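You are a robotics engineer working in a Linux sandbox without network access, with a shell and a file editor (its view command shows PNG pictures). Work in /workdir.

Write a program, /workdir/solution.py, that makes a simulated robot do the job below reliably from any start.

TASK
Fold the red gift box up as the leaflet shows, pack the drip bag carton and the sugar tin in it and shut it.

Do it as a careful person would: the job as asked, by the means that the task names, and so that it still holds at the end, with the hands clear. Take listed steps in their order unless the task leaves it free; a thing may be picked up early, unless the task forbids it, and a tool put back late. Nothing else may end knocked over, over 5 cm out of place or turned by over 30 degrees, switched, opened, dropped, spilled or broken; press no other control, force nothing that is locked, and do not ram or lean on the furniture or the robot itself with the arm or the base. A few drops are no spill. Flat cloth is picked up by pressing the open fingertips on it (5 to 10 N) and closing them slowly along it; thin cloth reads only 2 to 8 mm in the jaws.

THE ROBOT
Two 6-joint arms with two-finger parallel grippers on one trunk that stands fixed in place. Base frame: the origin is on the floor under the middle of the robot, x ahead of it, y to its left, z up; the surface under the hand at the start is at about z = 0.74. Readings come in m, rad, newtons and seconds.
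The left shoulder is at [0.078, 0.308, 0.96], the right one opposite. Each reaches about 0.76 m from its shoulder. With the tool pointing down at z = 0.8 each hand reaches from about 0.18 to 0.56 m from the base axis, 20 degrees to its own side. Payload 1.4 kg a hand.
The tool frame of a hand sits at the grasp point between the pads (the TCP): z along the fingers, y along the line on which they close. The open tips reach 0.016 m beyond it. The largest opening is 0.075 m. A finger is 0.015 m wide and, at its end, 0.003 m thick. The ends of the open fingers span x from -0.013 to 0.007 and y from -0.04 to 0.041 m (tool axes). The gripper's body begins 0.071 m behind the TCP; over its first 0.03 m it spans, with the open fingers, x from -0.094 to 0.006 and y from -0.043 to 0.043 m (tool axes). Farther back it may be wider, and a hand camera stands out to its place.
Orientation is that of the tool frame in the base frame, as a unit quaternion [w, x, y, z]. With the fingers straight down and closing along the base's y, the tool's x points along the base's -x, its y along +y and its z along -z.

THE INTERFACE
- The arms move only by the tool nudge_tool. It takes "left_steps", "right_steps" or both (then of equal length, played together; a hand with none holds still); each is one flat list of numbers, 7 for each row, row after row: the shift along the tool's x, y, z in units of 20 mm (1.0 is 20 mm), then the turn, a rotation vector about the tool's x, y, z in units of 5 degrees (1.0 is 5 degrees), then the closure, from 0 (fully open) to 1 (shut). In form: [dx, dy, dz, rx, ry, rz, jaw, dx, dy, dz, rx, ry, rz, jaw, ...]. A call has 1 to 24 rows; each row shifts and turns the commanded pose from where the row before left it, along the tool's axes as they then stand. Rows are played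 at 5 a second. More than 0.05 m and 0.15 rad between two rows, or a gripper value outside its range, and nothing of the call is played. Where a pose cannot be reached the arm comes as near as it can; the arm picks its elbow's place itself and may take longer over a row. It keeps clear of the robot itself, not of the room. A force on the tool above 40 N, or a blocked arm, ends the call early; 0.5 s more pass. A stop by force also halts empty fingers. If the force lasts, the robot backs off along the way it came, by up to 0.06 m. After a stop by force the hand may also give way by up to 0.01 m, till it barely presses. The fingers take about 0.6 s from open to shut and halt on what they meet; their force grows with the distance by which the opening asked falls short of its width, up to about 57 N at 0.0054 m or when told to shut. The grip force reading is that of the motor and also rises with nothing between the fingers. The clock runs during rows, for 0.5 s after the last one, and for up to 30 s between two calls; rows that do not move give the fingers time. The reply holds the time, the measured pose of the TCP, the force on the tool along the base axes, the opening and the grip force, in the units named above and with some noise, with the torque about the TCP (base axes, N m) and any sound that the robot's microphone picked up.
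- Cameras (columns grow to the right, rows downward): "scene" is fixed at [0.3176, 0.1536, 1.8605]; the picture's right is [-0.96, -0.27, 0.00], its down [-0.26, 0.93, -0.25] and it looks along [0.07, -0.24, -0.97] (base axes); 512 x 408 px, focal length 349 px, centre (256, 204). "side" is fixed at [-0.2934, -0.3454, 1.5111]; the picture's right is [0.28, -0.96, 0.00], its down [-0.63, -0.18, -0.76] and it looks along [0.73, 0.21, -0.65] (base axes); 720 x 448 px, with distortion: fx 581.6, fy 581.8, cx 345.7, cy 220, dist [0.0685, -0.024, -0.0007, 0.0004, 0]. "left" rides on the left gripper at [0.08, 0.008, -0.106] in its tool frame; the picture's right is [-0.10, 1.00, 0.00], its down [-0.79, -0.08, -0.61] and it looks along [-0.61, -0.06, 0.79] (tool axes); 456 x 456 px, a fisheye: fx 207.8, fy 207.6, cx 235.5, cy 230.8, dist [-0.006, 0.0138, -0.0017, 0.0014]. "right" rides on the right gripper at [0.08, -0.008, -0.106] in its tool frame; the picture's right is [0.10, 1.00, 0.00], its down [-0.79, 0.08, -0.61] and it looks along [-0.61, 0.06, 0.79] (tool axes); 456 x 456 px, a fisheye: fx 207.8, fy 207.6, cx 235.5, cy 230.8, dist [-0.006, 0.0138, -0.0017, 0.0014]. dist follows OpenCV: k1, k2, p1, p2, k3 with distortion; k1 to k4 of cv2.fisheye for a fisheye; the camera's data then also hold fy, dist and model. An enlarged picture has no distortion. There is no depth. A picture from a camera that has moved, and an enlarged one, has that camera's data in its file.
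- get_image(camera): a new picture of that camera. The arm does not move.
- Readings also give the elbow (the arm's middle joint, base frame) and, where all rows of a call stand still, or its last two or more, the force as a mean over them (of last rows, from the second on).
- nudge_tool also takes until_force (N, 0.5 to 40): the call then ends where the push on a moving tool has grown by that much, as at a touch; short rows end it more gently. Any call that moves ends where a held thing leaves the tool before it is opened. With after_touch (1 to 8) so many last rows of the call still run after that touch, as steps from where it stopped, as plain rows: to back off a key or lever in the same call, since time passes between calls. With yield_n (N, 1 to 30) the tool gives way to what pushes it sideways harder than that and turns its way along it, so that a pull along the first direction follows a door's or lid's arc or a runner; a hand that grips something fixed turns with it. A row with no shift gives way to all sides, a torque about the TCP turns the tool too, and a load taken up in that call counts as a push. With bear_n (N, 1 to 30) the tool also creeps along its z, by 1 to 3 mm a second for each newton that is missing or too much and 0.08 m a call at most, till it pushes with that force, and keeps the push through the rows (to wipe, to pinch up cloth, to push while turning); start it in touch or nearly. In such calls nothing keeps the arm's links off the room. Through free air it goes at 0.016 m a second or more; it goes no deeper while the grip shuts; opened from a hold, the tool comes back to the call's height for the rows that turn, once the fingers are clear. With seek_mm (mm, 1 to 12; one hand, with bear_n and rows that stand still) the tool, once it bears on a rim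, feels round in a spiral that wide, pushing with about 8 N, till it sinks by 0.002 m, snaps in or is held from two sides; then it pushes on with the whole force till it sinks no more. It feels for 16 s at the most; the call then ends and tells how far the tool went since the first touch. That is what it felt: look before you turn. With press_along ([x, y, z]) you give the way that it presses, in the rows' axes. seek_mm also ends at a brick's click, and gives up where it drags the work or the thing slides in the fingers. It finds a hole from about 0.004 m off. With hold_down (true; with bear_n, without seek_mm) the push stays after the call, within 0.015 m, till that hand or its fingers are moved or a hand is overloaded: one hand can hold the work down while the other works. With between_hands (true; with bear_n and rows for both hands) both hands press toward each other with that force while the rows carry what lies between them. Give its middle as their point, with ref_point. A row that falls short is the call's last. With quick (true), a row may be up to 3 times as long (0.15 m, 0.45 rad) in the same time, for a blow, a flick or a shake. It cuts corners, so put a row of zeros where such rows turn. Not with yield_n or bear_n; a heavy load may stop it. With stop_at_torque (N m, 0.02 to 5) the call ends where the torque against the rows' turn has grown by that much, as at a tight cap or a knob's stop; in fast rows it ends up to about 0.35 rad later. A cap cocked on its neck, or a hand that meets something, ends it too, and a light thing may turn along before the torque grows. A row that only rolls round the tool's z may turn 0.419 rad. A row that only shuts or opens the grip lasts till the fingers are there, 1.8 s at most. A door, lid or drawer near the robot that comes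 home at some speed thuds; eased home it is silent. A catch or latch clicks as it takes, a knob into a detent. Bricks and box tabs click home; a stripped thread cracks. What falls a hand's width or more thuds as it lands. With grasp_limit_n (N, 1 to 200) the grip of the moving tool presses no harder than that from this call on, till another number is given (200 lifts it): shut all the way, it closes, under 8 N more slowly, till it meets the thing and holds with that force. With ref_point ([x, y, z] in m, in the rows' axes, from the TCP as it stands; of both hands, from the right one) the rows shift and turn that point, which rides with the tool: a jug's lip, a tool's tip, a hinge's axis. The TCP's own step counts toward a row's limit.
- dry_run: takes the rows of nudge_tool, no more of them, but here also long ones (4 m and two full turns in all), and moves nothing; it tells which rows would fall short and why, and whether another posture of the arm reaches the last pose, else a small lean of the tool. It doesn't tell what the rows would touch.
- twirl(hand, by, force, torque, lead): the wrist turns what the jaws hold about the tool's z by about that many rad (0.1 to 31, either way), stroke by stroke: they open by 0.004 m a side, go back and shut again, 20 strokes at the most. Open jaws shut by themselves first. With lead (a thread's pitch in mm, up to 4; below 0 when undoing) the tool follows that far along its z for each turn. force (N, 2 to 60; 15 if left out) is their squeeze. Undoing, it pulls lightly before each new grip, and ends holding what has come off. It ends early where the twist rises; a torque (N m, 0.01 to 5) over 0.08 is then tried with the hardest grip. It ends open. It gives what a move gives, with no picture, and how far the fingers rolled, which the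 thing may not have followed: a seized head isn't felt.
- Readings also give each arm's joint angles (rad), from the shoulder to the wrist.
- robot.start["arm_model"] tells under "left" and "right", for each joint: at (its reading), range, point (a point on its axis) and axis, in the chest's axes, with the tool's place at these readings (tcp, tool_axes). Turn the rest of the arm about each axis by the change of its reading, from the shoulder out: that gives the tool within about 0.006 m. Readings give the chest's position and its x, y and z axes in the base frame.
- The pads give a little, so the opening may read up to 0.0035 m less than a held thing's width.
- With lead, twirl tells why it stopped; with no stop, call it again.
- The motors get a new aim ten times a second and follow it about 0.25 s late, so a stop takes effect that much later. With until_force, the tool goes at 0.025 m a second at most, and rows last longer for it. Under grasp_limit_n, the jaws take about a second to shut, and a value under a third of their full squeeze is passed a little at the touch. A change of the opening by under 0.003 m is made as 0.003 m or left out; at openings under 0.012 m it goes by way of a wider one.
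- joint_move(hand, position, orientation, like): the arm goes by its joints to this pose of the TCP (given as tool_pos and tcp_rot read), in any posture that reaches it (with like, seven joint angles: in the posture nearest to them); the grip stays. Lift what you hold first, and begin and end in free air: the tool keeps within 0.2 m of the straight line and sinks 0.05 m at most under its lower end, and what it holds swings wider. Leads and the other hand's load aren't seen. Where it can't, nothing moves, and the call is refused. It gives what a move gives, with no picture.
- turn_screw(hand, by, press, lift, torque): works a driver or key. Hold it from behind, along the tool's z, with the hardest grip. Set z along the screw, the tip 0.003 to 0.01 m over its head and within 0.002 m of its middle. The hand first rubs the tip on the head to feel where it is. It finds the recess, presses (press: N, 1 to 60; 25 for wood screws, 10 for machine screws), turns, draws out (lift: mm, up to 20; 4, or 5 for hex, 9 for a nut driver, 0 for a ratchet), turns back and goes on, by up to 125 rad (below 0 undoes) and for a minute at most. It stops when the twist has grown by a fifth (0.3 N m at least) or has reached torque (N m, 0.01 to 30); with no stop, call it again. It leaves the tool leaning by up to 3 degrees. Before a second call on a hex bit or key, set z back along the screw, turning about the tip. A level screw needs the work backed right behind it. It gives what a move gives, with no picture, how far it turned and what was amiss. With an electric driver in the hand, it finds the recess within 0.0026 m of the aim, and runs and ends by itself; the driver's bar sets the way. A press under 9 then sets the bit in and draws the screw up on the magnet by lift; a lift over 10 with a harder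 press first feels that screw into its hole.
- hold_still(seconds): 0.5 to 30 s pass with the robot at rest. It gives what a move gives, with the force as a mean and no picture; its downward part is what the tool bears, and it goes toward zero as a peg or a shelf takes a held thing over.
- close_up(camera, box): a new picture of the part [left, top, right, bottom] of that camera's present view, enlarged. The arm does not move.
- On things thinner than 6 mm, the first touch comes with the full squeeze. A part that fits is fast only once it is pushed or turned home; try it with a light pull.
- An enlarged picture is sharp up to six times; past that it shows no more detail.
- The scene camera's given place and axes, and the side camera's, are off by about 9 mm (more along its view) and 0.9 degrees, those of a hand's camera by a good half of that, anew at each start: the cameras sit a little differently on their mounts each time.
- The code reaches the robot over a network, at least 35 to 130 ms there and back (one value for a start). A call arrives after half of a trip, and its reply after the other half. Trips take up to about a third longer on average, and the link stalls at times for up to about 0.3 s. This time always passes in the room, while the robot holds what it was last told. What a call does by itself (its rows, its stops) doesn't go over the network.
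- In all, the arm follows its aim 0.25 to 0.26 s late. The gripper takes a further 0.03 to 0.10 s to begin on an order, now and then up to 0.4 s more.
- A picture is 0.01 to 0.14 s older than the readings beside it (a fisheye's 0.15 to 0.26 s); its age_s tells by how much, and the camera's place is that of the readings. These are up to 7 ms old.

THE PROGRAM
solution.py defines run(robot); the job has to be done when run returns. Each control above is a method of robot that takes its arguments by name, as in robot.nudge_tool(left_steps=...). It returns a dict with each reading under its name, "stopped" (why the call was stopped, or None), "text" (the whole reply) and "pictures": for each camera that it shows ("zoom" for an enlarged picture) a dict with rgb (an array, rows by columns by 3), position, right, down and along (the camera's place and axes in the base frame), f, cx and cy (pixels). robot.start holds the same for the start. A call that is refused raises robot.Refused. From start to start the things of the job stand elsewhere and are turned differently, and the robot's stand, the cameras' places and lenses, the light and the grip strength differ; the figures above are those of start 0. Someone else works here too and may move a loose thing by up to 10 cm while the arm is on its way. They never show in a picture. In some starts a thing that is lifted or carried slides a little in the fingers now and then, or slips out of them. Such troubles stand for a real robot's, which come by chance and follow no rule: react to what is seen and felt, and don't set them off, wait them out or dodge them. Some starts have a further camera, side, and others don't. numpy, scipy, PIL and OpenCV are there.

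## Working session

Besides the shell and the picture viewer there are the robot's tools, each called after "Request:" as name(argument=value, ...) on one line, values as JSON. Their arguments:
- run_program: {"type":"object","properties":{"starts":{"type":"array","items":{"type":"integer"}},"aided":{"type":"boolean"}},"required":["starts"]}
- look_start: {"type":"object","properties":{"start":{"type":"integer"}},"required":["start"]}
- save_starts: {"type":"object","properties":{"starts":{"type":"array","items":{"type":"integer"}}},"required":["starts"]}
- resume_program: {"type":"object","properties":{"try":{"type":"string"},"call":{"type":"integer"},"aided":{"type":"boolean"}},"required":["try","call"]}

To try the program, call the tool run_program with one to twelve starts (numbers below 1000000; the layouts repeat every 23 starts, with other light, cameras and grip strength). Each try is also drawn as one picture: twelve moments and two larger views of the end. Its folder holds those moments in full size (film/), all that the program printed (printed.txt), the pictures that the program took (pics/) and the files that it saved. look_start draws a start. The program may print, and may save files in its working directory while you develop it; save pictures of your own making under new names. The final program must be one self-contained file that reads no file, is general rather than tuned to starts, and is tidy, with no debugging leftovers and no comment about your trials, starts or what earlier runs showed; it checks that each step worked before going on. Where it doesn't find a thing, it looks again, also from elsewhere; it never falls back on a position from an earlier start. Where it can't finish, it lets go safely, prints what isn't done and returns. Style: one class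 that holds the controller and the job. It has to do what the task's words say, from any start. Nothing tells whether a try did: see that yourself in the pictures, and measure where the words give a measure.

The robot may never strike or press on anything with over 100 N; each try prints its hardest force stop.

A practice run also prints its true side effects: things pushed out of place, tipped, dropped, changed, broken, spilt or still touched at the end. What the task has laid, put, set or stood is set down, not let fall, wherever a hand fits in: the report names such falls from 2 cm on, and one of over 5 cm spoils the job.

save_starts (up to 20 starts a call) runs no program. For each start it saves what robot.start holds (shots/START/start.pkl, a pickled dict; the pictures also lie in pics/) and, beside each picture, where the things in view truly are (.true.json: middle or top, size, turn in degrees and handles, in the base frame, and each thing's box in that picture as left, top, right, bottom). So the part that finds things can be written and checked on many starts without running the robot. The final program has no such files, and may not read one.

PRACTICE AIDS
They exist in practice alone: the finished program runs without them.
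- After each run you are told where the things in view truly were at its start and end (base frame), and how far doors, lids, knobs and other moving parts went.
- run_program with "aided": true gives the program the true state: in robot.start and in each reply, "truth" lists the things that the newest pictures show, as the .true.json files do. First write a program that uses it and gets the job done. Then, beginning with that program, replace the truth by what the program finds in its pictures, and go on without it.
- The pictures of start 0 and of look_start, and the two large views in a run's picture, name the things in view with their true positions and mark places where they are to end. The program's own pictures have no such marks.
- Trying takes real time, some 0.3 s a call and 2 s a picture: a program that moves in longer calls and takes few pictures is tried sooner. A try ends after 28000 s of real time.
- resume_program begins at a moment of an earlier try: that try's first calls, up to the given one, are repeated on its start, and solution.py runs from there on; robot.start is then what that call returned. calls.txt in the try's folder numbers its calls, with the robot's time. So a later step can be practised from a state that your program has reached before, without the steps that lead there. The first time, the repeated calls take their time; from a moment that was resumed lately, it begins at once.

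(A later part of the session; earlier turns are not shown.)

```bash
cd /workdir; cmp solution.py old/solution_121.py && echo same; python - <<'E'
import cv2,glob,numpy as np
o=[]
for d in sorted(glob.glob('runs/125_*')):
    im=cv2.resize(cv2.imread(sorted(glob.glob(d+'/pics/*zoom.png'))[-1]),(250,250)); cv2.putText(im,d[-3:],(5,20),0,.7,(255,0,0),2); o.append(im)
cv2.imwrite('/tmp/s.png',np.vstack([np.hstack(o[i:i+6]) for i in (0,6)]))
E
head -22 solution.py; grep -n -i -E "open\(|pickle|truth|debug|trial|\brun [0-9]|start [0-9]|imwrite|^class " solution.py
```

```text
same
"""Folds a roll-end gift box from its flat blank, packs two things in it and shuts it.

Lengths are in mm, forces in N and angles in degrees; only joint angles are in rad.
The box frame lies in the middle of the box's floor: X to its right, Y toward the lid, Z up.
"""
import re
from types import SimpleNamespace

import cv2
import numpy as np
from scipy.optimize import least_squares
from scipy.spatial.transform import Rotation

UP = np.array([0., 0., 1.])
NONE = np.zeros(3)


# ---------------------------------------------------------------- geometry

def rot(vector):
    return cv2.Rodrigues(np.asarray(vector, float))[0]

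661:class Trouble(Exception):
665:class Setback(Exception):
688:class GiftPacker:
```

View /tmp/s.png

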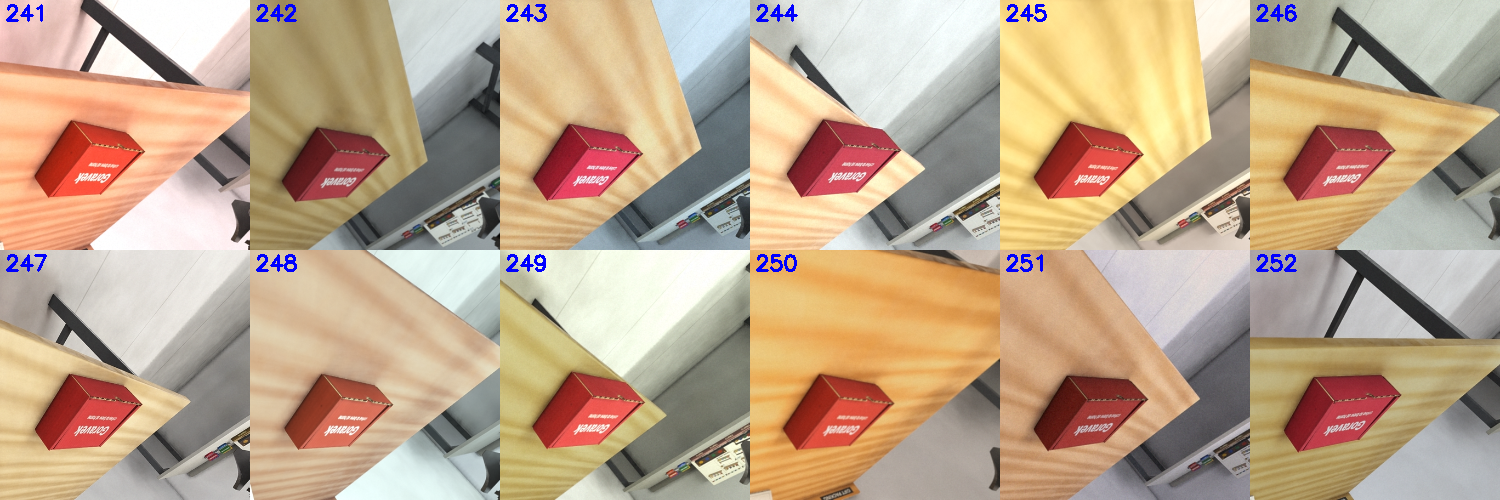

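Request:
run_program(starts=[253,254,255,256,257,258,259,260,261,262,263])

```text
start 253: the program ran to its end; ended at 1580 s after 638 calls; force stops 0; side effects: none; picture: runs/126_start253/film.png
truly, at the start (base frame, m): red gift box middle [0.478, -0.076, 0.741], turned -97.0 degrees; drip bag carton middle [0.609, 0.228, 0.748], turned 20.0 degrees; red gift box inside top [0.482, -0.077, 0.742], turned -97.0 degrees; sugar tin middle [0.293, -0.398, 0.748], turned -60.0 degrees; red gift box right front ear middle [0.382, -0.179, 0.741], turned to -0.0 degrees (shut 90.0, open 0.0); red gift box right outer wall middle [0.462, -0.198, 0.741], turned to -0.0 degrees (shut 90.0, open 0.0); red gift box right wall top middle [0.458, -0.231, 0.741], turned to 0.0 degrees (shut 90.0, open 0.0); red gift box front wall middle [0.396, -0.066, 0.741], turned to 0.0 degrees (shut 90.0, open 0.0); red gift box right inner wall middle [0.454, -0.263, 0.741], turned to 0.0 degrees (shut 90.0, open 0.0); red gift box right back ear middle [0.545, -0.2, 0.741], turned to 0.0 degrees (shut 90.0, open 0.0); red gift box back wall middle [0.561, -0.087, 0.741], turned to -0.0 degrees (shut 90.0, open 0.0); red gift box left front ear middle [0.411, 0.047, 0.741], turned to -0.0 degrees (shut 90.0, open 0.0); red gift box left outer wall middle [0.494, 0.046, 0.741], turned to -0.0 degrees (shut 90.0, open 0.0); red gift box right lid wing middle [0.629, -0.2, 0.741], turned to 0.0 degrees (shut 90.0, open 0.0); red gift box left wall top middle [0.498, 0.078, 0.741], turned to 0.0 degrees (shut 90.0, open 0.0); red gift box lid middle [0.642, -0.098, 0.741], turned to -0.0 degrees (shut 90.0, open 0.0)
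truly, at the end (base frame, m): red gift box middle [0.417, -0.005, 0.741], turned -92.0 degrees; drip bag carton middle [0.415, -0.01, 0.751], turned -94.0 degrees; red gift box inside top [0.421, -0.005, 0.742], turned -92.0 degrees; sugar tin middle [0.416, -0.007, 0.769], turned 88.0 degrees; leaflet middle [0.64, -0.488, 0.872], turned -119.0 degrees; red gift box right wall top middle [0.413, -0.095, 0.8], turned to 93.6 degrees (shut 90.0, open 0.0); red gift box left wall top middle [0.42, 0.085, 0.8], turned to 93.6 degrees (shut 90.0, open 0.0); red gift box right front ear middle [0.383, -0.094, 0.769], turned to 89.5 degrees (shut 90.0, open 0.0); red gift box right outer wall middle [0.413, -0.098, 0.771], turned to 89.5 degrees (shut 90.0, open 0.0); red gift box left front ear middle [0.39, 0.086, 0.769], turned to 89.5 degrees (shut 90.0, open 0.0); red gift box left outer wall middle [0.42, 0.088, 0.771], turned to 89.5 degrees (shut 90.0, open 0.0); red gift box right inner wall middle [0.413, -0.091, 0.77], turned to 85.7 degrees (shut 90.0, open 0.0); red gift box right lid wing middle [0.414, -0.086, 0.776], turned to 91.7 degrees (shut 90.0, open 0.0); red gift box right back ear middle [0.443, -0.096, 0.768], turned to 89.5 degrees (shut 90.0, open 0.0); red gift box left inner wall middle [0.42, 0.081, 0.77], turned to 85.7 degrees (shut 90.0, open 0.0); red gift box left lid wing middle [0.421, 0.076, 0.776], turned to 91.9 degrees (shut 90.0, open 0.0)
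truly, parts that move: red gift box right front ear turns from 90 (shut) to 0 (open) degrees: -0 at the start, -27.9 to 159.3 on the way, 89.5 at the end; red gift box right outer wall turns from 90 (shut) to 0 (open) degrees: -0 at the start, -0.2 to 90.4 on the way, 89.5 at the end; red gift box right wall top turns from 90 (shut) to 0 (open) degrees: 0 at the start, 0 to 98.1 on the way, 93.6 at the end; red gift box front wall turns from 90 (shut) to 0 (open) degrees: 0 at the start, 0 to 146.7 on the way, 89.2 at the end; red gift box right inner wall turns from 90 (shut) to 0 (open) degrees: 0 at the start, 0 to 107.6 on the way, 85.7 at the end; red gift box right back ear turns from 90 (shut) to 0 (open) degrees: 0 at the start, -75.2 to 157.3 on the way, 89.5 at the end; red gift box back wall turns from 90 (shut) to 0 (open) degrees: -0 at the start, -0.1 to 160.1 on the way, 91.2 at the end; red gift box left front ear turns from 90 (shut) to 0 (open) degrees: -0 at the start, -27.9 to 153.1 on the way, 89.5 at the end
The box is folded, packed and shut.

start 254: the program ran to its end; ended at 1575 s after 624 calls; force stops 0; side effects: none; picture: runs/126_start254/film.png
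truly, at the start (base frame, m): red gift box middle [0.446, -0.007, 0.742], turned -59.0 degrees; drip bag carton middle [0.507, 0.315, 0.749], turned -146.0 degrees; red gift box inside top [0.45, -0.005, 0.743], turned -59.0 degrees; sugar tin middle [0.461, -0.354, 0.749], turned -160.0 degrees; red gift box left inner wall middle [0.348, 0.154, 0.742], turned to 0.0 degrees (shut 90.0, open 0.0); red gift box left wall top middle [0.365, 0.127, 0.742], turned to 0.0 degrees (shut 90.0, open 0.0); red gift box left outer wall middle [0.382, 0.098, 0.742], turned to -0.0 degrees (shut 90.0, open 0.0); red gift box left front ear middle [0.317, 0.048, 0.742], turned to -0.0 degrees (shut 90.0, open 0.0); red gift box front wall middle [0.375, -0.05, 0.742], turned to 0.0 degrees (shut 90.0, open 0.0); red gift box left back ear middle [0.457, 0.133, 0.742], turned to 0.0 degrees (shut 90.0, open 0.0); red gift box right front ear middle [0.435, -0.146, 0.742], turned to -0.0 degrees (shut 90.0, open 0.0); red gift box right outer wall middle [0.51, -0.112, 0.742], turned to -0.0 degrees (shut 90.0, open 0.0); red gift box left lid wing middle [0.534, 0.168, 0.742], turned to 0.0 degrees (shut 90.0, open 0.0); red gift box back wall middle [0.518, 0.037, 0.742], turned to -0.0 degrees (shut 90.0, open 0.0); red gift box right wall top middle [0.527, -0.14, 0.742], turned to 0.0 degrees (shut 90.0, open 0.0); red gift box right inner wall middle [0.544, -0.168, 0.742], turned to 0.0 degrees (shut 90.0, open 0.0)
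truly, at the end (base frame, m): red gift box middle [0.405, 0.003, 0.742], turned -88.0 degrees; drip bag carton middle [0.4, -0.002, 0.752], turned 92.0 degrees; red gift box inside top [0.409, 0.003, 0.743], turned -88.0 degrees; sugar tin middle [0.401, 0.002, 0.77], turned -88.0 degrees; red gift box right wall top middle [0.408, -0.087, 0.801], turned to 93.6 degrees (shut 90.0, open 0.0); red gift box left wall top middle [0.402, 0.094, 0.801], turned to 92.7 degrees (shut 90.0, open 0.0); red gift box right front ear middle [0.377, -0.088, 0.77], turned to 89.5 degrees (shut 90.0, open 0.0); red gift box right outer wall middle [0.408, -0.09, 0.771], turned to 89.5 degrees (shut 90.0, open 0.0); red gift box left front ear middle [0.371, 0.092, 0.77], turned to 89.5 degrees (shut 90.0, open 0.0); red gift box left outer wall middle [0.402, 0.097, 0.771], turned to 89.5 degrees (shut 90.0, open 0.0); red gift box right inner wall middle [0.407, -0.083, 0.771], turned to 85.7 degrees (shut 90.0, open 0.0); red gift box left inner wall middle [0.402, 0.09, 0.771], turned to 86.6 degrees (shut 90.0, open 0.0); red gift box right lid wing middle [0.408, -0.078, 0.777], turned to 91.6 degrees (shut 90.0, open 0.0); red gift box left lid wing middle [0.403, 0.084, 0.777], turned to 94.4 degrees (shut 90.0, open 0.0); red gift box left back ear middle [0.432, 0.094, 0.769], turned to 89.5 degrees (shut 90.0, open 0.0); red gift box right back ear middle [0.437, -0.086, 0.769], turned to 89.5 degrees (shut 90.0, open 0.0)
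truly, parts that move: red gift box left inner wall turns from 90 (shut) to 0 (open) degrees: 0 at the start, 0 to 104.7 on the way, 86.6 at the end; red gift box left wall top turns from 90 (shut) to 0 (open) degrees: 0 at the start, 0 to 98.7 on the way, 92.7 at the end; red gift box left outer wall turns from 90 (shut) to 0 (open) degrees: -0 at the start, -0.1 to 90.4 on the way, 89.5 at the end; red gift box left front ear turns from 90 (shut) to 0 (open) degrees: -0 at the start, -27.9 to 155.6 on the way, 89.5 at the end; red gift box front wall turns from 90 (shut) to 0 (open) degrees: 0 at the start, 0 to 146.9 on the way, 89.2 at the end; red gift box left back ear turns from 90 (shut) to 0 (open) degrees: 0 at the start, -76.7 to 152.5 on the way, 89.5 at the end; red gift box right front ear turns from 90 (shut) to 0 (open) degrees: -0 at the start, -27.9 to 156.6 on the way, 89.5 at the end; red gift box right outer wall turns from 90 (shut) to 0 (open) degrees: -0 at the start, -0.1 to 90.4 on the way, 89.5 at the end
The box is folded, packed and shut.

start 255: the program ran to its end; ended at 1845 s after 740 calls; force stops 1, the hardest at 43 N; side effects: none; picture: runs/126_start255/film.png
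truly, at the start (base frame, m): red gift box middle [0.315, 0.004, 0.744], turned -73.0 degrees; drip bag carton middle [0.353, 0.331, 0.752], turned -40.0 degrees; red gift box inside top [0.318, 0.005, 0.746], turned -73.0 degrees; sugar tin middle [0.501, -0.225, 0.752], turned -54.0 degrees; red gift box right inner wall middle [0.371, -0.176, 0.744], turned to 0.0 degrees (shut 90.0, open 0.0); red gift box left inner wall middle [0.258, 0.183, 0.744], turned to 0.0 degrees (shut 90.0, open 0.0); red gift box right wall top middle [0.361, -0.145, 0.744], turned to 0.0 degrees (shut 90.0, open 0.0); red gift box left wall top middle [0.268, 0.153, 0.744], turned to 0.0 degrees (shut 90.0, open 0.0); red gift box right front ear middle [0.27, -0.129, 0.744], turned to -0.0 degrees (shut 90.0, open 0.0); red gift box left back ear middle [0.359, 0.137, 0.744], turned to 0.0 degrees (shut 90.0, open 0.0); red gift box left outer wall middle [0.278, 0.121, 0.744], turned to -0.0 degrees (shut 90.0, open 0.0); red gift box right outer wall middle [0.351, -0.113, 0.744], turned to -0.0 degrees (shut 90.0, open 0.0)
truly, at the end (base frame, m): red gift box middle [0.414, 0.003, 0.744], turned -83.0 degrees; drip bag carton middle [0.413, 0.003, 0.755], turned -83.0 degrees; red gift box inside top [0.418, 0.003, 0.746], turned -83.0 degrees; sugar tin middle [0.413, 0.006, 0.773], turned 97.0 degrees; red gift box right wall top middle [0.425, -0.087, 0.803], turned to 93.6 degrees (shut 90.0, open 0.0); red gift box right front ear middle [0.395, -0.091, 0.773], turned to 89.5 degrees (shut 90.0, open 0.0); red gift box left wall top middle [0.403, 0.092, 0.803], turned to 92.6 degrees (shut 90.0, open 0.0); red gift box right outer wall middle [0.426, -0.09, 0.774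], turned to 89.5 degrees (shut 90.0, open 0.0); red gift box right inner wall middle [0.425, -0.083, 0.774], turned to 85.7 degrees (shut 90.0, open 0.0); red gift box right lid wing middle [0.425, -0.078, 0.78], turned to 90.8 degrees (shut 90.0, open 0.0); red gift box left outer wall middle [0.402, 0.095, 0.774], turned to 89.5 degrees (shut 90.0, open 0.0); red gift box left front ear middle [0.372, 0.088, 0.773], turned to 89.5 degrees (shut 90.0, open 0.0); red gift box left inner wall middle [0.403, 0.088, 0.774], turned to 86.7 degrees (shut 90.0, open 0.0); red gift box left back ear middle [0.432, 0.096, 0.772], turned to 89.5 degrees (shut 90.0, open 0.0); red gift box right back ear middle [0.455, -0.083, 0.772], turned to 89.5 degrees (shut 90.0, open 0.0); red gift box left lid wing middle [0.405, 0.083, 0.78], turned to 91.8 degrees (shut 90.0, open 0.0)
truly, parts that move: red gift box right inner wall turns from 90 (shut) to 0 (open) degrees: 0 at the start, -0.1 to 106.5 on the way, 85.7 at the end; red gift box left inner wall turns from 90 (shut) to 0 (open) degrees: 0 at the start, 0 to 136.3 on the way, 86.7 at the end; red gift box right wall top turns from 90 (shut) to 0 (open) degrees: 0 at the start, 0 to 98.6 on the way, 93.6 at the end; red gift box left wall top turns from 90 (shut) to 0 (open) degrees: 0 at the start, 0 to 97.3 on the way, 92.6 at the end; red gift box right front ear turns from 90 (shut) to 0 (open) degrees: -0 at the start, -27.9 to 158.9 on the way, 89.5 at the end; red gift box left back ear turns from 90 (shut) to 0 (open) degrees: 0 at the start, -75.8 to 152.1 on the way, 89.5 at the end; red gift box left outer wall turns from 90 (shut) to 0 (open) degrees: -0 at the start, -0.2 to 90.5 on the way, 89.5 at the end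; red gift box right outer wall turns from 90 (shut) to 0 (open) degrees: -0 at the start, -0.3 to 90.4 on the way, 89.5 at the end
folding the left side: stopped in row 2 (left hand): the force on the tool passed its limit at 43 N (the readings are from after the stop); the commanded pose is now the measured one
folding the left side: out of reach, approached as far as the arm can: row 3 (row 3: the arm would meet the robot's body; short by 0.006 m and 0.017 rad)
The box is folded, packed and shut.

start 256: the program ran to its end; ended at 1586 s after 627 calls; force stops 0; side effects: none; picture: runs/126_start256/film.png
truly, at the start (base frame, m): red gift box middle [0.42, 0.067, 0.746], turned -150.0 degrees; drip bag carton middle [0.504, 0.302, 0.753], turned -64.0 degrees; red gift box inside top [0.422, 0.063, 0.747], turned -150.0 degrees; sugar tin middle [0.289, -0.351, 0.753], turned 56.0 degrees; red gift box right back ear middle [0.362, -0.061, 0.746], turned to 0.0 degrees (shut 90.0, open 0.0); red gift box right wall top middle [0.284, -0.01, 0.746], turned to 0.0 degrees (shut 90.0, open 0.0); red gift box right inner wall middle [0.256, -0.026, 0.746], turned to 0.0 degrees (shut 90.0, open 0.0); red gift box right outer wall middle [0.313, 0.006, 0.746], turned to -0.0 degrees (shut 90.0, open 0.0); red gift box right lid wing middle [0.412, -0.129, 0.746], turned to 0.0 degrees (shut 90.0, open 0.0); red gift box back wall middle [0.461, -0.006, 0.746], turned to -0.0 degrees (shut 90.0, open 0.0); red gift box right front ear middle [0.281, 0.082, 0.746], turned to -0.0 degrees (shut 90.0, open 0.0); red gift box lid middle [0.502, -0.077, 0.746], turned to -0.0 degrees (shut 90.0, open 0.0); red gift box tuck flap middle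 [0.54, -0.145, 0.746], turned to -0.0 degrees (shut 90.0, open 0.0); red gift box front wall middle [0.379, 0.139, 0.746], turned to 0.0 degrees (shut 90.0, open 0.0); red gift box left back ear middle [0.559, 0.052, 0.746], turned to 0.0 degrees (shut 90.0, open 0.0); red gift box left lid wing middle [0.592, -0.026, 0.746], turned to 0.0 degrees (shut 90.0, open 0.0)
truly, at the end (base frame, m): red gift box middle [0.398, 0.003, 0.746], turned -91.0 degrees; drip bag carton middle [0.396, 0.006, 0.756], turned -91.0 degrees; red gift box inside top [0.402, 0.003, 0.747], turned -91.0 degrees; sugar tin middle [0.395, 0.002, 0.774], turned -90.0 degrees; red gift box right wall top middle [0.397, -0.087, 0.805], turned to 92.7 degrees (shut 90.0, open 0.0); red gift box left wall top middle [0.4, 0.093, 0.805], turned to 92.7 degrees (shut 90.0, open 0.0); red gift box right outer wall middle [0.396, -0.09, 0.775], turned to 89.5 degrees (shut 90.0, open 0.0); red gift box right front ear middle [0.366, -0.086, 0.774], turned to 89.5 degrees (shut 90.0, open 0.0); red gift box left front ear middle [0.369, 0.094, 0.774], turned to 89.5 degrees (shut 90.0, open 0.0); red gift box right inner wall middle [0.397, -0.083, 0.775], turned to 86.6 degrees (shut 90.0, open 0.0); red gift box right lid wing middle [0.397, -0.078, 0.781], turned to 91.5 degrees (shut 90.0, open 0.0); red gift box left outer wall middle [0.4, 0.097, 0.775], turned to 89.5 degrees (shut 90.0, open 0.0); red gift box right back ear middle [0.426, -0.087, 0.773], turned to 89.5 degrees (shut 90.0, open 0.0); red gift box left inner wall middle [0.4, 0.09, 0.775], turned to 86.6 degrees (shut 90.0, open 0.0); red gift box left lid wing middle [0.4, 0.084, 0.781], turned to 92.2 degrees (shut 90.0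, open 0.0); red gift box left back ear middle [0.429, 0.093, 0.773], turned to 89.5 degrees (shut 90.0, open 0.0)
truly, parts that move: red gift box right back ear turns from 90 (shut) to 0 (open) degrees: 0 at the start, -72.5 to 153.8 on the way, 89.5 at the end; red gift box right wall top turns from 90 (shut) to 0 (open) degrees: 0 at the start, 0 to 98.5 on the way, 92.7 at the end; red gift box right inner wall turns from 90 (shut) to 0 (open) degrees: 0 at the start, 0 to 107.3 on the way, 86.6 at the end; red gift box right outer wall turns from 90 (shut) to 0 (open) degrees: -0 at the start, -0.4 to 90.4 on the way, 89.5 at the end; red gift box right lid wing turns from 90 (shut) to 0 (open) degrees: 0 at the start, 0 to 156.4 on the way, 91.5 at the end; red gift box back wall turns from 90 (shut) to 0 (open) degrees: -0 at the start, -0.2 to 159.3 on the way, 91.2 at the end; red gift box right front ear turns from 90 (shut) to 0 (open) degrees: -0 at the start, -27.9 to 159.6 on the way, 89.5 at the end; red gift box lid turns from 90 (shut) to 0 (open) degrees: -0 at the start, -63.7 to 91.3 on the way, 91.3 at the end
raising the front wall: the fingers did not shut on one panel
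The box is folded, packed and shut.

start 257: the program ran to its end; ended at 1583 s after 645 calls; force stops 0; side effects: none; picture: runs/126_start257/film.png
truly, at the start (base frame, m): red gift box middle [0.344, 0.077, 0.744], turned -51.0 degrees; drip bag carton middle [0.375, 0.367, 0.751], turned -17.0 degrees; red gift box inside top [0.347, 0.08, 0.745], turned -51.0 degrees; sugar tin middle [0.5, -0.23, 0.751], turned -4.0 degrees; red gift box left back ear middle [0.336, 0.217, 0.744], turned to 0.0 degrees (shut 90.0, open 0.0); red gift box left outer wall middle [0.266, 0.172, 0.744], turned to -0.0 degrees (shut 90.0, open 0.0); red gift box back wall middle [0.409, 0.13, 0.744], turned to -0.0 degrees (shut 90.0, open 0.0); red gift box left lid wing middle [0.407, 0.262, 0.744], turned to 0.0 degrees (shut 90.0, open 0.0); red gift box left wall top middle [0.245, 0.198, 0.744], turned to 0.0 degrees (shut 90.0, open 0.0); red gift box left inner wall middle [0.225, 0.223, 0.744], turned to 0.0 degrees (shut 90.0, open 0.0); red gift box lid middle [0.472, 0.182, 0.744], turned to -0.0 degrees (shut 90.0, open 0.0); red gift box left front ear middle [0.209, 0.113, 0.744], turned to -0.0 degrees (shut 90.0, open 0.0); red gift box front wall middle [0.28, 0.024, 0.744], turned to 0.0 degrees (shut 90.0, open 0.0); red gift box tuck flap middle [0.533, 0.232, 0.744], turned to -0.0 degrees (shut 90.0, open 0.0); red gift box right back ear middle [0.48, 0.041, 0.744], turned to 0.0 degrees (shut 90.0, open 0.0); red gift box right lid wing middle [0.538, 0.102, 0.744], turned to 0.0 degrees (shut 90.0, open 0.0)
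truly, at the end (base frame, m): red gift box middle [0.405, 0.007, 0.744], turned -89.0 degrees; drip bag carton middle [0.404, 0.007, 0.754], turned -89.0 degrees; red gift box inside top [0.409, 0.007, 0.745], turned -89.0 degrees; sugar tin middle [0.404, 0.01, 0.772], turned 91.0 degrees; red gift box left wall top middle [0.403, 0.098, 0.803], turned to 93.4 degrees (shut 90.0, open 0.0); red gift box right wall top middle [0.407, -0.083, 0.803], turned to 92.7 degrees (shut 90.0, open 0.0); red gift box left front ear middle [0.373, 0.097, 0.772], turned to 89.5 degrees (shut 90.0, open 0.0); red gift box left outer wall middle [0.403, 0.101, 0.774], turned to 89.5 degrees (shut 90.0, open 0.0); red gift box right front ear middle [0.376, -0.083, 0.772], turned to 89.5 degrees (shut 90.0, open 0.0); red gift box right outer wall middle [0.407, -0.086, 0.774], turned to 89.5 degrees (shut 90.0, open 0.0); red gift box left inner wall middle [0.404, 0.094, 0.774], turned to 85.9 degrees (shut 90.0, open 0.0); red gift box right inner wall middle [0.407, -0.079, 0.774], turned to 86.6 degrees (shut 90.0, open 0.0); red gift box left lid wing middle [0.405, 0.088, 0.779], turned to 93.9 degrees (shut 90.0, open 0.0); red gift box right lid wing middle [0.408, -0.073, 0.779], turned to 93.2 degrees (shut 90.0, open 0.0); red gift box left back ear middle [0.433, 0.098, 0.772], turned to 89.5 degrees (shut 90.0, open 0.0); red gift box right back ear middle [0.437, -0.082, 0.772], turned to 89.5 degrees (shut 90.0, open 0.0)
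truly, parts that move: red gift box left back ear turns from 90 (shut) to 0 (open) degrees: 0 at the start, -77.2 to 153.2 on the way, 89.5 at the end; red gift box left outer wall turns from 90 (shut) to 0 (open) degrees: -0 at the start, -0.1 to 90.4 on the way, 89.5 at the end; red gift box back wall turns from 90 (shut) to 0 (open) degrees: -0 at the start, -0.1 to 160.6 on the way, 91.1 at the end; red gift box left lid wing turns from 90 (shut) to 0 (open) degrees: 0 at the start, 0 to 160.6 on the way, 93.9 at the end; red gift box left wall top turns from 90 (shut) to 0 (open) degrees: 0 at the start, 0 to 98.1 on the way, 93.4 at the end; red gift box left inner wall turns from 90 (shut) to 0 (open) degrees: 0 at the start, 0 to 106.3 on the way, 85.9 at the end; red gift box lid turns from 90 (shut) to 0 (open) degrees: -0 at the start, -65.5 to 91.4 on the way, 91.4 at the end; red gift box left front ear turns from 90 (shut) to 0 (open) degrees: -0 at the start, -30.6 to 154.5 on the way, 89.5 at the end
The box is folded, packed and shut.

start 258: the program ran to its end; ended at 1600 s after 645 calls; force stops 0; side effects: none; picture: runs/126_start258/film.png
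truly, at the start (base frame, m): red gift box middle [0.436, -0.041, 0.741], turned -61.0 degrees; drip bag carton middle [0.412, 0.249, 0.749], turned -156.0 degrees; red gift box inside top [0.44, -0.039, 0.743], turned -61.0 degrees; sugar tin middle [0.654, -0.212, 0.749], turned 38.0 degrees; red gift box front wall middle [0.364, -0.081, 0.741], turned to 0.0 degrees (shut 90.0, open 0.0); red gift box right front ear middle [0.42, -0.18, 0.741], turned to -0.0 degrees (shut 90.0, open 0.0); red gift box left front ear middle [0.31, 0.019, 0.741], turned to -0.0 degrees (shut 90.0, open 0.0); red gift box right outer wall middle [0.496, -0.148, 0.741], turned to -0.0 degrees (shut 90.0, open 0.0); red gift box right wall top middle [0.512, -0.177, 0.741], turned to 0.0 degrees (shut 90.0, open 0.0); red gift box right inner wall middle [0.528, -0.205, 0.741], turned to 0.0 degrees (shut 90.0, open 0.0); red gift box left outer wall middle [0.377, 0.067, 0.741], turned to -0.0 degrees (shut 90.0, open 0.0); red gift box left wall top middle [0.361, 0.096, 0.741], turned to 0.0 degrees (shut 90.0, open 0.0); red gift box back wall middle [0.51, 0.0, 0.741], turned to -0.0 degrees (shut 90.0, open 0.0); red gift box right back ear middle [0.563, -0.1, 0.741], turned to 0.0 degrees (shut 90.0, open 0.0); red gift box left inner wall middle [0.345, 0.124, 0.741], turned to 0.0 degrees (shut 90.0, open 0.0); red gift box left back ear middle [0.453, 0.099, 0.741], turned to 0.0 degrees (shut 90.0, open 0.0)
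truly, at the end (base frame, m): red gift box middle [0.414, -0.003, 0.741], turned -84.0 degrees; drip bag carton middle [0.412, -0.009, 0.752], turned 96.0 degrees; red gift box inside top [0.418, -0.002, 0.743], turned -84.0 degrees; sugar tin middle [0.412, -0.004, 0.77], turned 95.0 degrees; red gift box left wall top middle [0.405, 0.087, 0.8], turned to 93.6 degrees (shut 90.0, open 0.0); red gift box right wall top middle [0.424, -0.093, 0.8], turned to 92.7 degrees (shut 90.0, open 0.0); red gift box left outer wall middle [0.404, 0.09, 0.771], turned to 89.5 degrees (shut 90.0, open 0.0); red gift box right front ear middle [0.393, -0.096, 0.77], turned to 89.5 degrees (shut 90.0, open 0.0); red gift box left front ear middle [0.374, 0.084, 0.77], turned to 89.5 degrees (shut 90.0, open 0.0); red gift box left inner wall middle [0.405, 0.083, 0.771], turned to 85.7 degrees (shut 90.0, open 0.0); red gift box right outer wall middle [0.424, -0.096, 0.771], turned to 89.5 degrees (shut 90.0, open 0.0); red gift box left back ear middle [0.434, 0.09, 0.769], turned to 89.5 degrees (shut 90.0, open 0.0); red gift box left lid wing middle [0.407, 0.077, 0.777], turned to 94.2 degrees (shut 90.0, open 0.0); red gift box right inner wall middle [0.423, -0.089, 0.771], turned to 86.6 degrees (shut 90.0, open 0.0); red gift box right lid wing middle [0.423, -0.083, 0.777], turned to 92.7 degrees (shut 90.0, open 0.0); red gift box right back ear middle [0.453, -0.089, 0.769], turned to 89.5 degrees (shut 90.0, open 0.0)
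truly, parts that move: red gift box front wall turns from 90 (shut) to 0 (open) degrees: 0 at the start, 0 to 151.4 on the way, 89.2 at the end; red gift box right front ear turns from 90 (shut) to 0 (open) degrees: -0 at the start, -46 to 158.5 on the way, 89.5 at the end; red gift box left front ear turns from 90 (shut) to 0 (open) degrees: -0 at the start, -46 to 156.1 on the way, 89.5 at the end; red gift box right outer wall turns from 90 (shut) to 0 (open) degrees: -0 at the start, -0.1 to 90.4 on the way, 89.5 at the end; red gift box right wall top turns from 90 (shut) to 0 (open) degrees: 0 at the start, 0 to 98.2 on the way, 92.7 at the end; red gift box right inner wall turns from 90 (shut) to 0 (open) degrees: 0 at the start, 0 to 102.8 on the way, 86.6 at the end; red gift box left outer wall turns from 90 (shut) to 0 (open) degrees: -0 at the start, -0.1 to 90.4 on the way, 89.5 at the end; red gift box left wall top turns from 90 (shut) to 0 (open) degrees: 0 at the start, 0 to 98.5 on the way, 93.6 at the end
The box is folded, packed and shut.

start 259: the program ran to its end; ended at 1595 s after 627 calls; force stops 0; side effects: none; picture: runs/126_start259/film.png
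truly, at the start (base frame, m): red gift box middle [0.525, -0.054, 0.734], turned 65.0 degrees; drip bag carton middle [0.443, 0.302, 0.741], turned 60.0 degrees; red gift box inside top [0.521, -0.052, 0.735], turned 65.0 degrees; sugar tin middle [0.522, -0.341, 0.741], turned 30.0 degrees; red gift box tuck flap middle [0.304, 0.05, 0.734], turned to -0.0 degrees (shut 90.0, open 0.0); red gift box lid middle [0.375, 0.017, 0.734], turned to -0.0 degrees (shut 90.0, open 0.0); red gift box right lid wing middle [0.419, 0.11, 0.734], turned to 0.0 degrees (shut 90.0, open 0.0); red gift box left lid wing middle [0.33, -0.077, 0.734], turned to 0.0 degrees (shut 90.0, open 0.0); red gift box back wall middle [0.449, -0.018, 0.734], turned to -0.0 degrees (shut 90.0, open 0.0); red gift box right back ear middle [0.499, 0.084, 0.734], turned to 0.0 degrees (shut 90.0, open 0.0); red gift box left back ear middle [0.402, -0.122, 0.734], turned to 0.0 degrees (shut 90.0, open 0.0); red gift box right outer wall middle [0.577, 0.057, 0.734], turned to -0.0 degrees (shut 90.0, open 0.0); red gift box left inner wall middle [0.444, -0.224, 0.734], turned to 0.0 degrees (shut 90.0, open 0.0); red gift box right wall top middle [0.591, 0.087, 0.734], turned to 0.0 degrees (shut 90.0, open 0.0); red gift box left outer wall middle [0.472, -0.165, 0.734], turned to -0.0 degrees (shut 90.0, open 0.0); red gift box right inner wall middle [0.605, 0.116, 0.734], turned to 0.0 degrees (shut 90.0, open 0.0)
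truly, at the end (base frame, m): red gift box middle [0.404, -0.002, 0.734], turned -89.0 degrees; drip bag carton middle [0.401, -0.004, 0.744], turned -89.0 degrees; red gift box inside top [0.408, -0.002, 0.735], turned -89.0 degrees; sugar tin middle [0.406, -0.002, 0.762], turned 92.0 degrees; red gift box left wall top middle [0.403, 0.088, 0.793], turned to 93.6 degrees (shut 90.0, open 0.0); red gift box right wall top middle [0.406, -0.092, 0.793], turned to 93.6 degrees (shut 90.0, open 0.0); red gift box right front ear middle [0.376, -0.093, 0.762], turned to 89.5 degrees (shut 90.0, open 0.0); red gift box left outer wall middle [0.403, 0.091, 0.764], turned to 89.5 degrees (shut 90.0, open 0.0); red gift box left front ear middle [0.372, 0.087, 0.762], turned to 89.5 degrees (shut 90.0, open 0.0); red gift box right outer wall middle [0.406, -0.096, 0.764], turned to 89.5 degrees (shut 90.0, open 0.0); red gift box left inner wall middle [0.403, 0.084, 0.763], turned to 85.7 degrees (shut 90.0, open 0.0); red gift box right inner wall middle [0.406, -0.088, 0.763], turned to 85.7 degrees (shut 90.0, open 0.0); red gift box left lid wing middle [0.404, 0.079, 0.769], turned to 92.0 degrees (shut 90.0, open 0.0); red gift box right lid wing middle [0.407, -0.082, 0.769], turned to 95.7 degrees (shut 90.0, open 0.0); red gift box left back ear middle [0.432, 0.089, 0.761], turned to 89.5 degrees (shut 90.0, open 0.0); red gift box right back ear middle [0.436, -0.092, 0.761], turned to 89.5 degrees (shut 90.0, open 0.0)
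truly, parts that move: red gift box tuck flap turns from 90 (shut) to 0 (open) degrees: -0 at the start, -4.3 to 122.9 on the way, 88.2 at the end; red gift box lid turns from 90 (shut) to 0 (open) degrees: -0 at the start, -66.8 to 91.4 on the way, 91.4 at the end; red gift box right lid wing turns from 90 (shut) to 0 (open) degrees: 0 at the start, 0 to 163.7 on the way, 95.7 at the end; red gift box left lid wing turns from 90 (shut) to 0 (open) degrees: 0 at the start, -1.4 to 157.3 on the way, 92 at the end; red gift box back wall turns from 90 (shut) to 0 (open) degrees: -0 at the start, -0.1 to 160 on the way, 91.2 at the end; red gift box right back ear turns from 90 (shut) to 0 (open) degrees: 0 at the start, -75.1 to 153.9 on the way, 89.5 at the end; red gift box left back ear turns from 90 (shut) to 0 (open) degrees: 0 at the start, -75.1 to 151.7 on the way, 89.5 at the end; red gift box right outer wall turns from 90 (shut) to 0 (open) degrees: -0 at the start, -0.2 to 90.4 on the way, 89.5 at the end
The box is folded, packed and shut.

start 260: the program ran to its end; ended at 1584 s after 669 calls; force stops 0; side effects: none; picture: runs/126_start260/film.png
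truly, at the start (base frame, m): red gift box middle [0.482, -0.034, 0.734], turned -168.0 degrees; drip bag carton middle [0.461, 0.22, 0.741], turned -179.0 degrees; red gift box inside top [0.483, -0.038, 0.735], turned -168.0 degrees; sugar tin middle [0.384, -0.451, 0.741], turned -155.0 degrees; red gift box right front ear middle [0.354, 0.023, 0.734], turned to -0.0 degrees (shut 90.0, open 0.0); red gift box right lid wing middle [0.415, -0.218, 0.734], turned to 0.0 degrees (shut 90.0, open 0.0); red gift box right back ear middle [0.388, -0.138, 0.734], turned to 0.0 degrees (shut 90.0, open 0.0); red gift box right outer wall middle [0.361, -0.06, 0.734], turned to -0.0 degrees (shut 90.0, open 0.0); red gift box front wall middle [0.464, 0.047, 0.734], turned to 0.0 degrees (shut 90.0, open 0.0); red gift box right wall top middle [0.329, -0.066, 0.734], turned to 0.0 degrees (shut 90.0, open 0.0); red gift box right inner wall middle [0.298, -0.073, 0.734], turned to 0.0 degrees (shut 90.0, open 0.0); red gift box lid middle [0.516, -0.196, 0.734], turned to -0.0 degrees (shut 90.0, open 0.0); red gift box tuck flap middle [0.532, -0.272, 0.734], turned to -0.0 degrees (shut 90.0, open 0.0); red gift box back wall middle [0.499, -0.116, 0.734], turned to -0.0 degrees (shut 90.0, open 0.0); red gift box left front ear middle [0.576, 0.07, 0.734], turned to -0.0 degrees (shut 90.0, open 0.0); red gift box left outer wall middle [0.602, -0.008, 0.734], turned to -0.0 degrees (shut 90.0, open 0.0)
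truly, at the end (base frame, m): red gift box middle [0.412, -0.003, 0.734], turned -91.0 degrees; drip bag carton middle [0.41, 0.0, 0.744], turned 89.0 degrees; red gift box inside top [0.416, -0.003, 0.735], turned -91.0 degrees; sugar tin middle [0.411, -0.002, 0.762], turned -91.0 degrees; red gift box right wall top middle [0.41, -0.093, 0.792], turned to 93.6 degrees (shut 90.0, open 0.0); red gift box left wall top middle [0.413, 0.087, 0.792], turned to 93.2 degrees (shut 90.0, open 0.0); red gift box right front ear middle [0.38, -0.092, 0.762], turned to 89.5 degrees (shut 90.0, open 0.0); red gift box right outer wall middle [0.41, -0.096, 0.763], turned to 89.5 degrees (shut 90.0, open 0.0); red gift box left front ear middle [0.382, 0.088, 0.762], turned to 89.5 degrees (shut 90.0, open 0.0); red gift box right inner wall middle [0.41, -0.089, 0.763], turned to 85.7 degrees (shut 90.0, open 0.0); red gift box left outer wall middle [0.413, 0.091, 0.763], turned to 89.5 degrees (shut 90.0, open 0.0); red gift box right lid wing middle [0.411, -0.084, 0.769], turned to 92.4 degrees (shut 90.0, open 0.0); red gift box right back ear middle [0.44, -0.093, 0.761], turned to 89.5 degrees (shut 90.0, open 0.0); red gift box left inner wall middle [0.413, 0.084, 0.763], turned to 86.0 degrees (shut 90.0, open 0.0); red gift box left lid wing middle [0.414, 0.078, 0.769], turned to 92.3 degrees (shut 90.0, open 0.0); red gift box left back ear middle [0.443, 0.087, 0.761], turned to 89.5 degrees (shut 90.0, open 0.0)
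truly, parts that move: red gift box right front ear turns from 90 (shut) to 0 (open) degrees: -0 at the start, -27.9 to 156.3 on the way, 89.5 at the end; red gift box right lid wing turns from 90 (shut) to 0 (open) degrees: 0 at the start, 0 to 158.4 on the way, 92.4 at the end; red gift box right back ear turns from 90 (shut) to 0 (open) degrees: 0 at the start, -75.3 to 153.7 on the way, 89.5 at the end; red gift box right outer wall turns from 90 (shut) to 0 (open) degrees: -0 at the start, -0.4 to 90.4 on the way, 89.5 at the end; red gift box front wall turns from 90 (shut) to 0 (open) degrees: 0 at the start, 0 to 146.7 on the way, 89.2 at the end; red gift box right wall top turns from 90 (shut) to 0 (open) degrees: 0 at the start, 0 to 98.4 on the way, 93.6 at the end; red gift box right inner wall turns from 90 (shut) to 0 (open) degrees: 0 at the start, 0 to 108.6 on the way, 85.7 at the end; red gift box lid turns from 90 (shut) to 0 (open) degrees: -0 at the start, -66.2 to 91.3 on the way, 91.3 at the end
packing the drip bag carton: the drip bag carton is not in the fingers
packing the drip bag carton: a finger has landed on the drip bag carton
The box is folded, packed and shut.

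start 261: the program ran to its end; ended at 1536 s after 617 calls; force stops 0; side effects: none; picture: runs/126_start261/film.png
truly, at the start (base frame, m): red gift box middle [0.482, -0.076, 0.749], turned 70.0 degrees; drip bag carton middle [0.408, 0.232, 0.757], turned -128.0 degrees; red gift box inside top [0.478, -0.075, 0.751], turned 70.0 degrees; sugar tin middle [0.644, -0.37, 0.757], turned 164.0 degrees; red gift box left inner wall middle [0.418, -0.253, 0.749], turned to 0.0 degrees (shut 90.0, open 0.0); red gift box left wall top middle [0.429, -0.223, 0.749], turned to 0.0 degrees (shut 90.0, open 0.0); red gift box left back ear middle [0.366, -0.155, 0.749], turned to 0.0 degrees (shut 90.0, open 0.0); red gift box left outer wall middle [0.44, -0.192, 0.749], turned to -0.0 degrees (shut 90.0, open 0.0); red gift box left lid wing middle [0.291, -0.117, 0.749], turned to 0.0 degrees (shut 90.0, open 0.0); red gift box right lid wing middle [0.361, 0.078, 0.749], turned to 0.0 degrees (shut 90.0, open 0.0); red gift box left front ear middle [0.52, -0.211, 0.749], turned to -0.0 degrees (shut 90.0, open 0.0)
truly, at the end (base frame, m): red gift box middle [0.409, 0.002, 0.749], turned -89.0 degrees; drip bag carton middle [0.407, 0.009, 0.76], turned 91.0 degrees; red gift box inside top [0.413, 0.002, 0.751], turned -89.0 degrees; sugar tin middle [0.406, 0.009, 0.778], turned -90.0 degrees; red gift box right wall top middle [0.41, -0.088, 0.808], turned to 93.6 degrees (shut 90.0, open 0.0); red gift box left wall top middle [0.407, 0.092, 0.808], turned to 93.6 degrees (shut 90.0, open 0.0); red gift box right front ear middle [0.379, -0.089, 0.778], turned to 89.5 degrees (shut 90.0, open 0.0); red gift box right outer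 wall middle [0.41, -0.092, 0.779], turned to 89.5 degrees (shut 90.0, open 0.0); red gift box right inner wall middle [0.41, -0.084, 0.779], turned to 85.7 degrees (shut 90.0, open 0.0); red gift box left front ear middle [0.377, 0.092, 0.778], turned to 89.5 degrees (shut 90.0, open 0.0); red gift box left outer wall middle [0.407, 0.095, 0.779], turned to 89.5 degrees (shut 90.0, open 0.0); red gift box right lid wing middle [0.411, -0.078, 0.785], turned to 96.4 degrees (shut 90.0, open 0.0); red gift box right back ear middle [0.44, -0.088, 0.777], turned to 89.5 degrees (shut 90.0, open 0.0); red gift box left inner wall middle [0.407, 0.088, 0.779], turned to 85.7 degrees (shut 90.0, open 0.0); red gift box left lid wing middle [0.408, 0.083, 0.784], turned to 91.8 degrees (shut 90.0, open 0.0); red gift box left back ear middle [0.437, 0.093, 0.777], turned to 89.5 degrees (shut 90.0, open 0.0)
truly, parts that move: red gift box left inner wall turns from 90 (shut) to 0 (open) degrees: 0 at the start, 0 to 105.5 on the way, 85.7 at the end; red gift box left wall top turns from 90 (shut) to 0 (open) degrees: 0 at the start, 0 to 98.7 on the way, 93.6 at the end; red gift box left back ear turns from 90 (shut) to 0 (open) degrees: 0 at the start, -76.7 to 153 on the way, 89.5 at the end; red gift box left outer wall turns from 90 (shut) to 0 (open) degrees: -0 at the start, -0.2 to 90.4 on the way, 89.5 at the end; red gift box left lid wing turns from 90 (shut) to 0 (open) degrees: 0 at the start, 0 to 156.8 on the way, 91.8 at the end; red gift box right lid wing turns from 90 (shut) to 0 (open) degrees: 0 at the start, -2 to 165.7 on the way, 96.4 at the end; red gift box left front ear turns from 90 (shut) to 0 (open) degrees: -0 at the start, -27.7 to 153.1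 on the way, 89.5 at the end; red gift box right back ear turns from 90 (shut) to 0 (open) degrees: 0 at the start, -76.7 to 156 on the way, 89.5 at the end
The box is folded, packed and shut.

start 262: the program ran to its end; ended at 1539 s after 617 calls; force stops 0; side effects: none; picture: runs/126_start262/film.png
truly, at the start (base frame, m): red gift box middle [0.378, 0.034, 0.742], turned -80.0 degrees; drip bag carton middle [0.294, 0.412, 0.75], turned 19.0 degrees; red gift box inside top [0.382, 0.035, 0.744], turned -80.0 degrees; sugar tin middle [0.476, -0.268, 0.75], turned 172.0 degrees; red gift box left front ear middle [0.276, 0.131, 0.742], turned to -0.0 degrees (shut 90.0, open 0.0); red gift box left outer wall middle [0.356, 0.155, 0.742], turned to -0.0 degrees (shut 90.0, open 0.0); red gift box left wall top middle [0.35, 0.188, 0.742], turned to 0.0 degrees (shut 90.0, open 0.0); red gift box right front ear middle [0.317, -0.092, 0.742], turned to -0.0 degrees (shut 90.0, open 0.0); red gift box left inner wall middle [0.344, 0.219, 0.742], turned to 0.0 degrees (shut 90.0, open 0.0); red gift box front wall middle [0.296, 0.019, 0.742], turned to 0.0 degrees (shut 90.0, open 0.0); red gift box left back ear middle [0.438, 0.161, 0.742], turned to 0.0 degrees (shut 90.0, open 0.0); red gift box right outer wall middle [0.4, -0.087, 0.742], turned to -0.0 degrees (shut 90.0, open 0.0); red gift box right wall top middle [0.406, -0.119, 0.742], turned to 0.0 degrees (shut 90.0, open 0.0); red gift box right inner wall middle [0.411, -0.151, 0.742], turned to 0.0 degrees (shut 90.0, open 0.0); red gift box back wall middle [0.46, 0.049, 0.742], turned to -0.0 degrees (shut 90.0, open 0.0); red gift box left lid wing middle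 [0.522, 0.166, 0.742], turned to 0.0 degrees (shut 90.0, open 0.0)
truly, at the end (base frame, m): red gift box middle [0.409, 0.005, 0.742], turned -90.0 degrees; drip bag carton middle [0.406, 0.003, 0.753], turned -88.0 degrees; red gift box inside top [0.413, 0.005, 0.744], turned -90.0 degrees; sugar tin middle [0.41, 0.003, 0.771], turned -90.0 degrees; red gift box left wall top middle [0.409, 0.096, 0.801], turned to 93.6 degrees (shut 90.0, open 0.0); red gift box right wall top middle [0.409, -0.085, 0.801], turned to 93.6 degrees (shut 90.0, open 0.0); red gift box left front ear middle [0.378, 0.095, 0.771], turned to 89.5 degrees (shut 90.0, open 0.0); red gift box left outer wall middle [0.408, 0.099, 0.772], turned to 89.5 degrees (shut 90.0, open 0.0); red gift box left inner wall middle [0.409, 0.092, 0.772], turned to 85.7 degrees (shut 90.0, open 0.0); red gift box right front ear middle [0.378, -0.085, 0.771], turned to 89.5 degrees (shut 90.0, open 0.0); red gift box right outer wall middle [0.409, -0.088, 0.772], turned to 89.5 degrees (shut 90.0, open 0.0); red gift box left lid wing middle [0.409, 0.086, 0.777], turned to 92.6 degrees (shut 90.0, open 0.0); red gift box left back ear middle [0.438, 0.096, 0.77], turned to 89.5 degrees (shut 90.0, open 0.0); red gift box right inner wall middle [0.409, -0.081, 0.772], turned to 85.7 degrees (shut 90.0, open 0.0); red gift box right lid wing middle [0.41, -0.075, 0.777], turned to 93.6 degrees (shut 90.0, open 0.0); red gift box right back ear middle [0.439, -0.085, 0.77], turned to 89.5 degrees (shut 90.0, open 0.0)
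truly, parts that move: red gift box left front ear turns from 90 (shut) to 0 (open) degrees: -0 at the start, -32.8 to 156.4 on the way, 89.5 at the end; red gift box left outer wall turns from 90 (shut) to 0 (open) degrees: -0 at the start, -0.1 to 90.4 on the way, 89.5 at the end; red gift box left wall top turns from 90 (shut) to 0 (open) degrees: 0 at the start, 0 to 98.1 on the way, 93.6 at the end; red gift box right front ear turns from 90 (shut) to 0 (open) degrees: -0 at the start, -32.8 to 157.3 on the way, 89.5 at the end; red gift box left inner wall turns from 90 (shut) to 0 (open) degrees: 0 at the start, 0 to 105.2 on the way, 85.7 at the end; red gift box front wall turns from 90 (shut) to 0 (open) degrees: 0 at the start, 0 to 148 on the way, 89.1 at the end; red gift box left back ear turns from 90 (shut) to 0 (open) degrees: 0 at the start, -71 to 159.3 on the way, 89.5 at the end; red gift box right outer wall turns from 90 (shut) to 0 (open) degrees: -0 at the start, -0.1 to 90.4 on the way, 89.5 at the end
The box is folded, packed and shut.

start 263: the program ran to its end; ended at 1612 s after 632 calls; force stops 0; side effects: none; picture: runs/126_start263/film.png
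truly, at the start (base frame, m): red gift box middle [0.391, 0.075, 0.739], turned -156.0 degrees; drip bag carton middle [0.296, 0.277, 0.747], turned -76.0 degrees; red gift box inside top [0.393, 0.071, 0.741], turned -156.0 degrees; sugar tin middle [0.332, -0.326, 0.747], turned 20.0 degrees; red gift box right lid wing middle [0.366, -0.119, 0.739], turned to 0.0 degrees (shut 90.0, open 0.0); red gift box right back ear middle [0.322, -0.047, 0.739], turned to 0.0 degrees (shut 90.0, open 0.0); red gift box front wall middle [0.357, 0.15, 0.739], turned to 0.0 degrees (shut 90.0, open 0.0); red gift box right front ear middle [0.254, 0.102, 0.739], turned to -0.0 degrees (shut 90.0, open 0.0); red gift box right wall top middle [0.249, 0.01, 0.739], turned to 0.0 degrees (shut 90.0, open 0.0); red gift box right inner wall middle [0.22, -0.003, 0.739], turned to 0.0 degrees (shut 90.0, open 0.0); red gift box right outer wall middle [0.279, 0.024, 0.739], turned to -0.0 degrees (shut 90.0, open 0.0); red gift box lid middle [0.46, -0.076, 0.739], turned to -0.0 degrees (shut 90.0, open 0.0); red gift box back wall middle [0.426, -0.002, 0.739], turned to -0.0 degrees (shut 90.0, open 0.0); red gift box tuck flap middle [0.492, -0.147, 0.739], turned to -0.0 degrees (shut 90.0, open 0.0); red gift box left front ear middle [0.46, 0.196, 0.739], turned to -0.0 degrees (shut 90.0, open 0.0); red gift box left outer wall middle [0.503, 0.126, 0.739], turned to -0.0 degrees (shut 90.0, open 0.0)
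truly, at the end (base frame, m): red gift box middle [0.405, -0.002, 0.739], turned -90.0 degrees; drip bag carton middle [0.401, 0.0, 0.75], turned -89.0 degrees; red gift box inside top [0.409, -0.003, 0.741], turned -90.0 degrees; sugar tin middle [0.405, -0.005, 0.768], turned 89.0 degrees; red gift box right wall top middle [0.405, -0.093, 0.798], turned to 93.6 degrees (shut 90.0, open 0.0); red gift box left wall top middle [0.406, 0.088, 0.798], turned to 93.7 degrees (shut 90.0, open 0.0); red gift box right front ear middle [0.374, -0.092, 0.768], turned to 89.5 degrees (shut 90.0, open 0.0); red gift box right outer wall middle [0.405, -0.096, 0.769], turned to 89.5 degrees (shut 90.0, open 0.0); red gift box left front ear middle [0.375, 0.088, 0.768], turned to 89.5 degrees (shut 90.0, open 0.0); red gift box left outer wall middle [0.406, 0.091, 0.769], turned to 89.5 degrees (shut 90.0, open 0.0); red gift box right inner wall middle [0.405, -0.089, 0.769], turned to 85.7 degrees (shut 90.0, open 0.0); red gift box right lid wing middle [0.406, -0.083, 0.775], turned to 94.5 degrees (shut 90.0, open 0.0); red gift box right back ear middle [0.434, -0.093, 0.767], turned to 89.5 degrees (shut 90.0, open 0.0); red gift box left inner wall middle [0.406, 0.084, 0.769], turned to 85.6 degrees (shut 90.0, open 0.0); red gift box left lid wing middle [0.407, 0.078, 0.775], turned to 93.0 degrees (shut 90.0, open 0.0); red gift box left back ear middle [0.436, 0.087, 0.767], turned to 89.5 degrees (shut 90.0, open 0.0)
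truly, parts that move: red gift box right lid wing turns from 90 (shut) to 0 (open) degrees: 0 at the start, 0 to 161.3 on the way, 94.5 at the end; red gift box right back ear turns from 90 (shut) to 0 (open) degrees: 0 at the start, -75.6 to 152.5 on the way, 89.5 at the end; red gift box front wall turns from 90 (shut) to 0 (open) degrees: 0 at the start, 0 to 146.2 on the way, 89.2 at the end; red gift box right front ear turns from 90 (shut) to 0 (open) degrees: -0 at the start, -27.5 to 158.6 on the way, 89.5 at the end; red gift box right wall top turns from 90 (shut) to 0 (open) degrees: 0 at the start, 0 to 98.6 on the way, 93.6 at the end; red gift box right inner wall turns from 90 (shut) to 0 (open) degrees: 0 at the start, 0 to 108.9 on the way, 85.7 at the end; red gift box right outer wall turns from 90 (shut) to 0 (open) degrees: -0 at the start, -0.2 to 90.4 on the way, 89.5 at the end; red gift box lid turns from 90 (shut) to 0 (open) degrees: -0 at the start, -63.8 to 91.3 on the way, 91.3 at the end
The box is folded, packed and shut.
```

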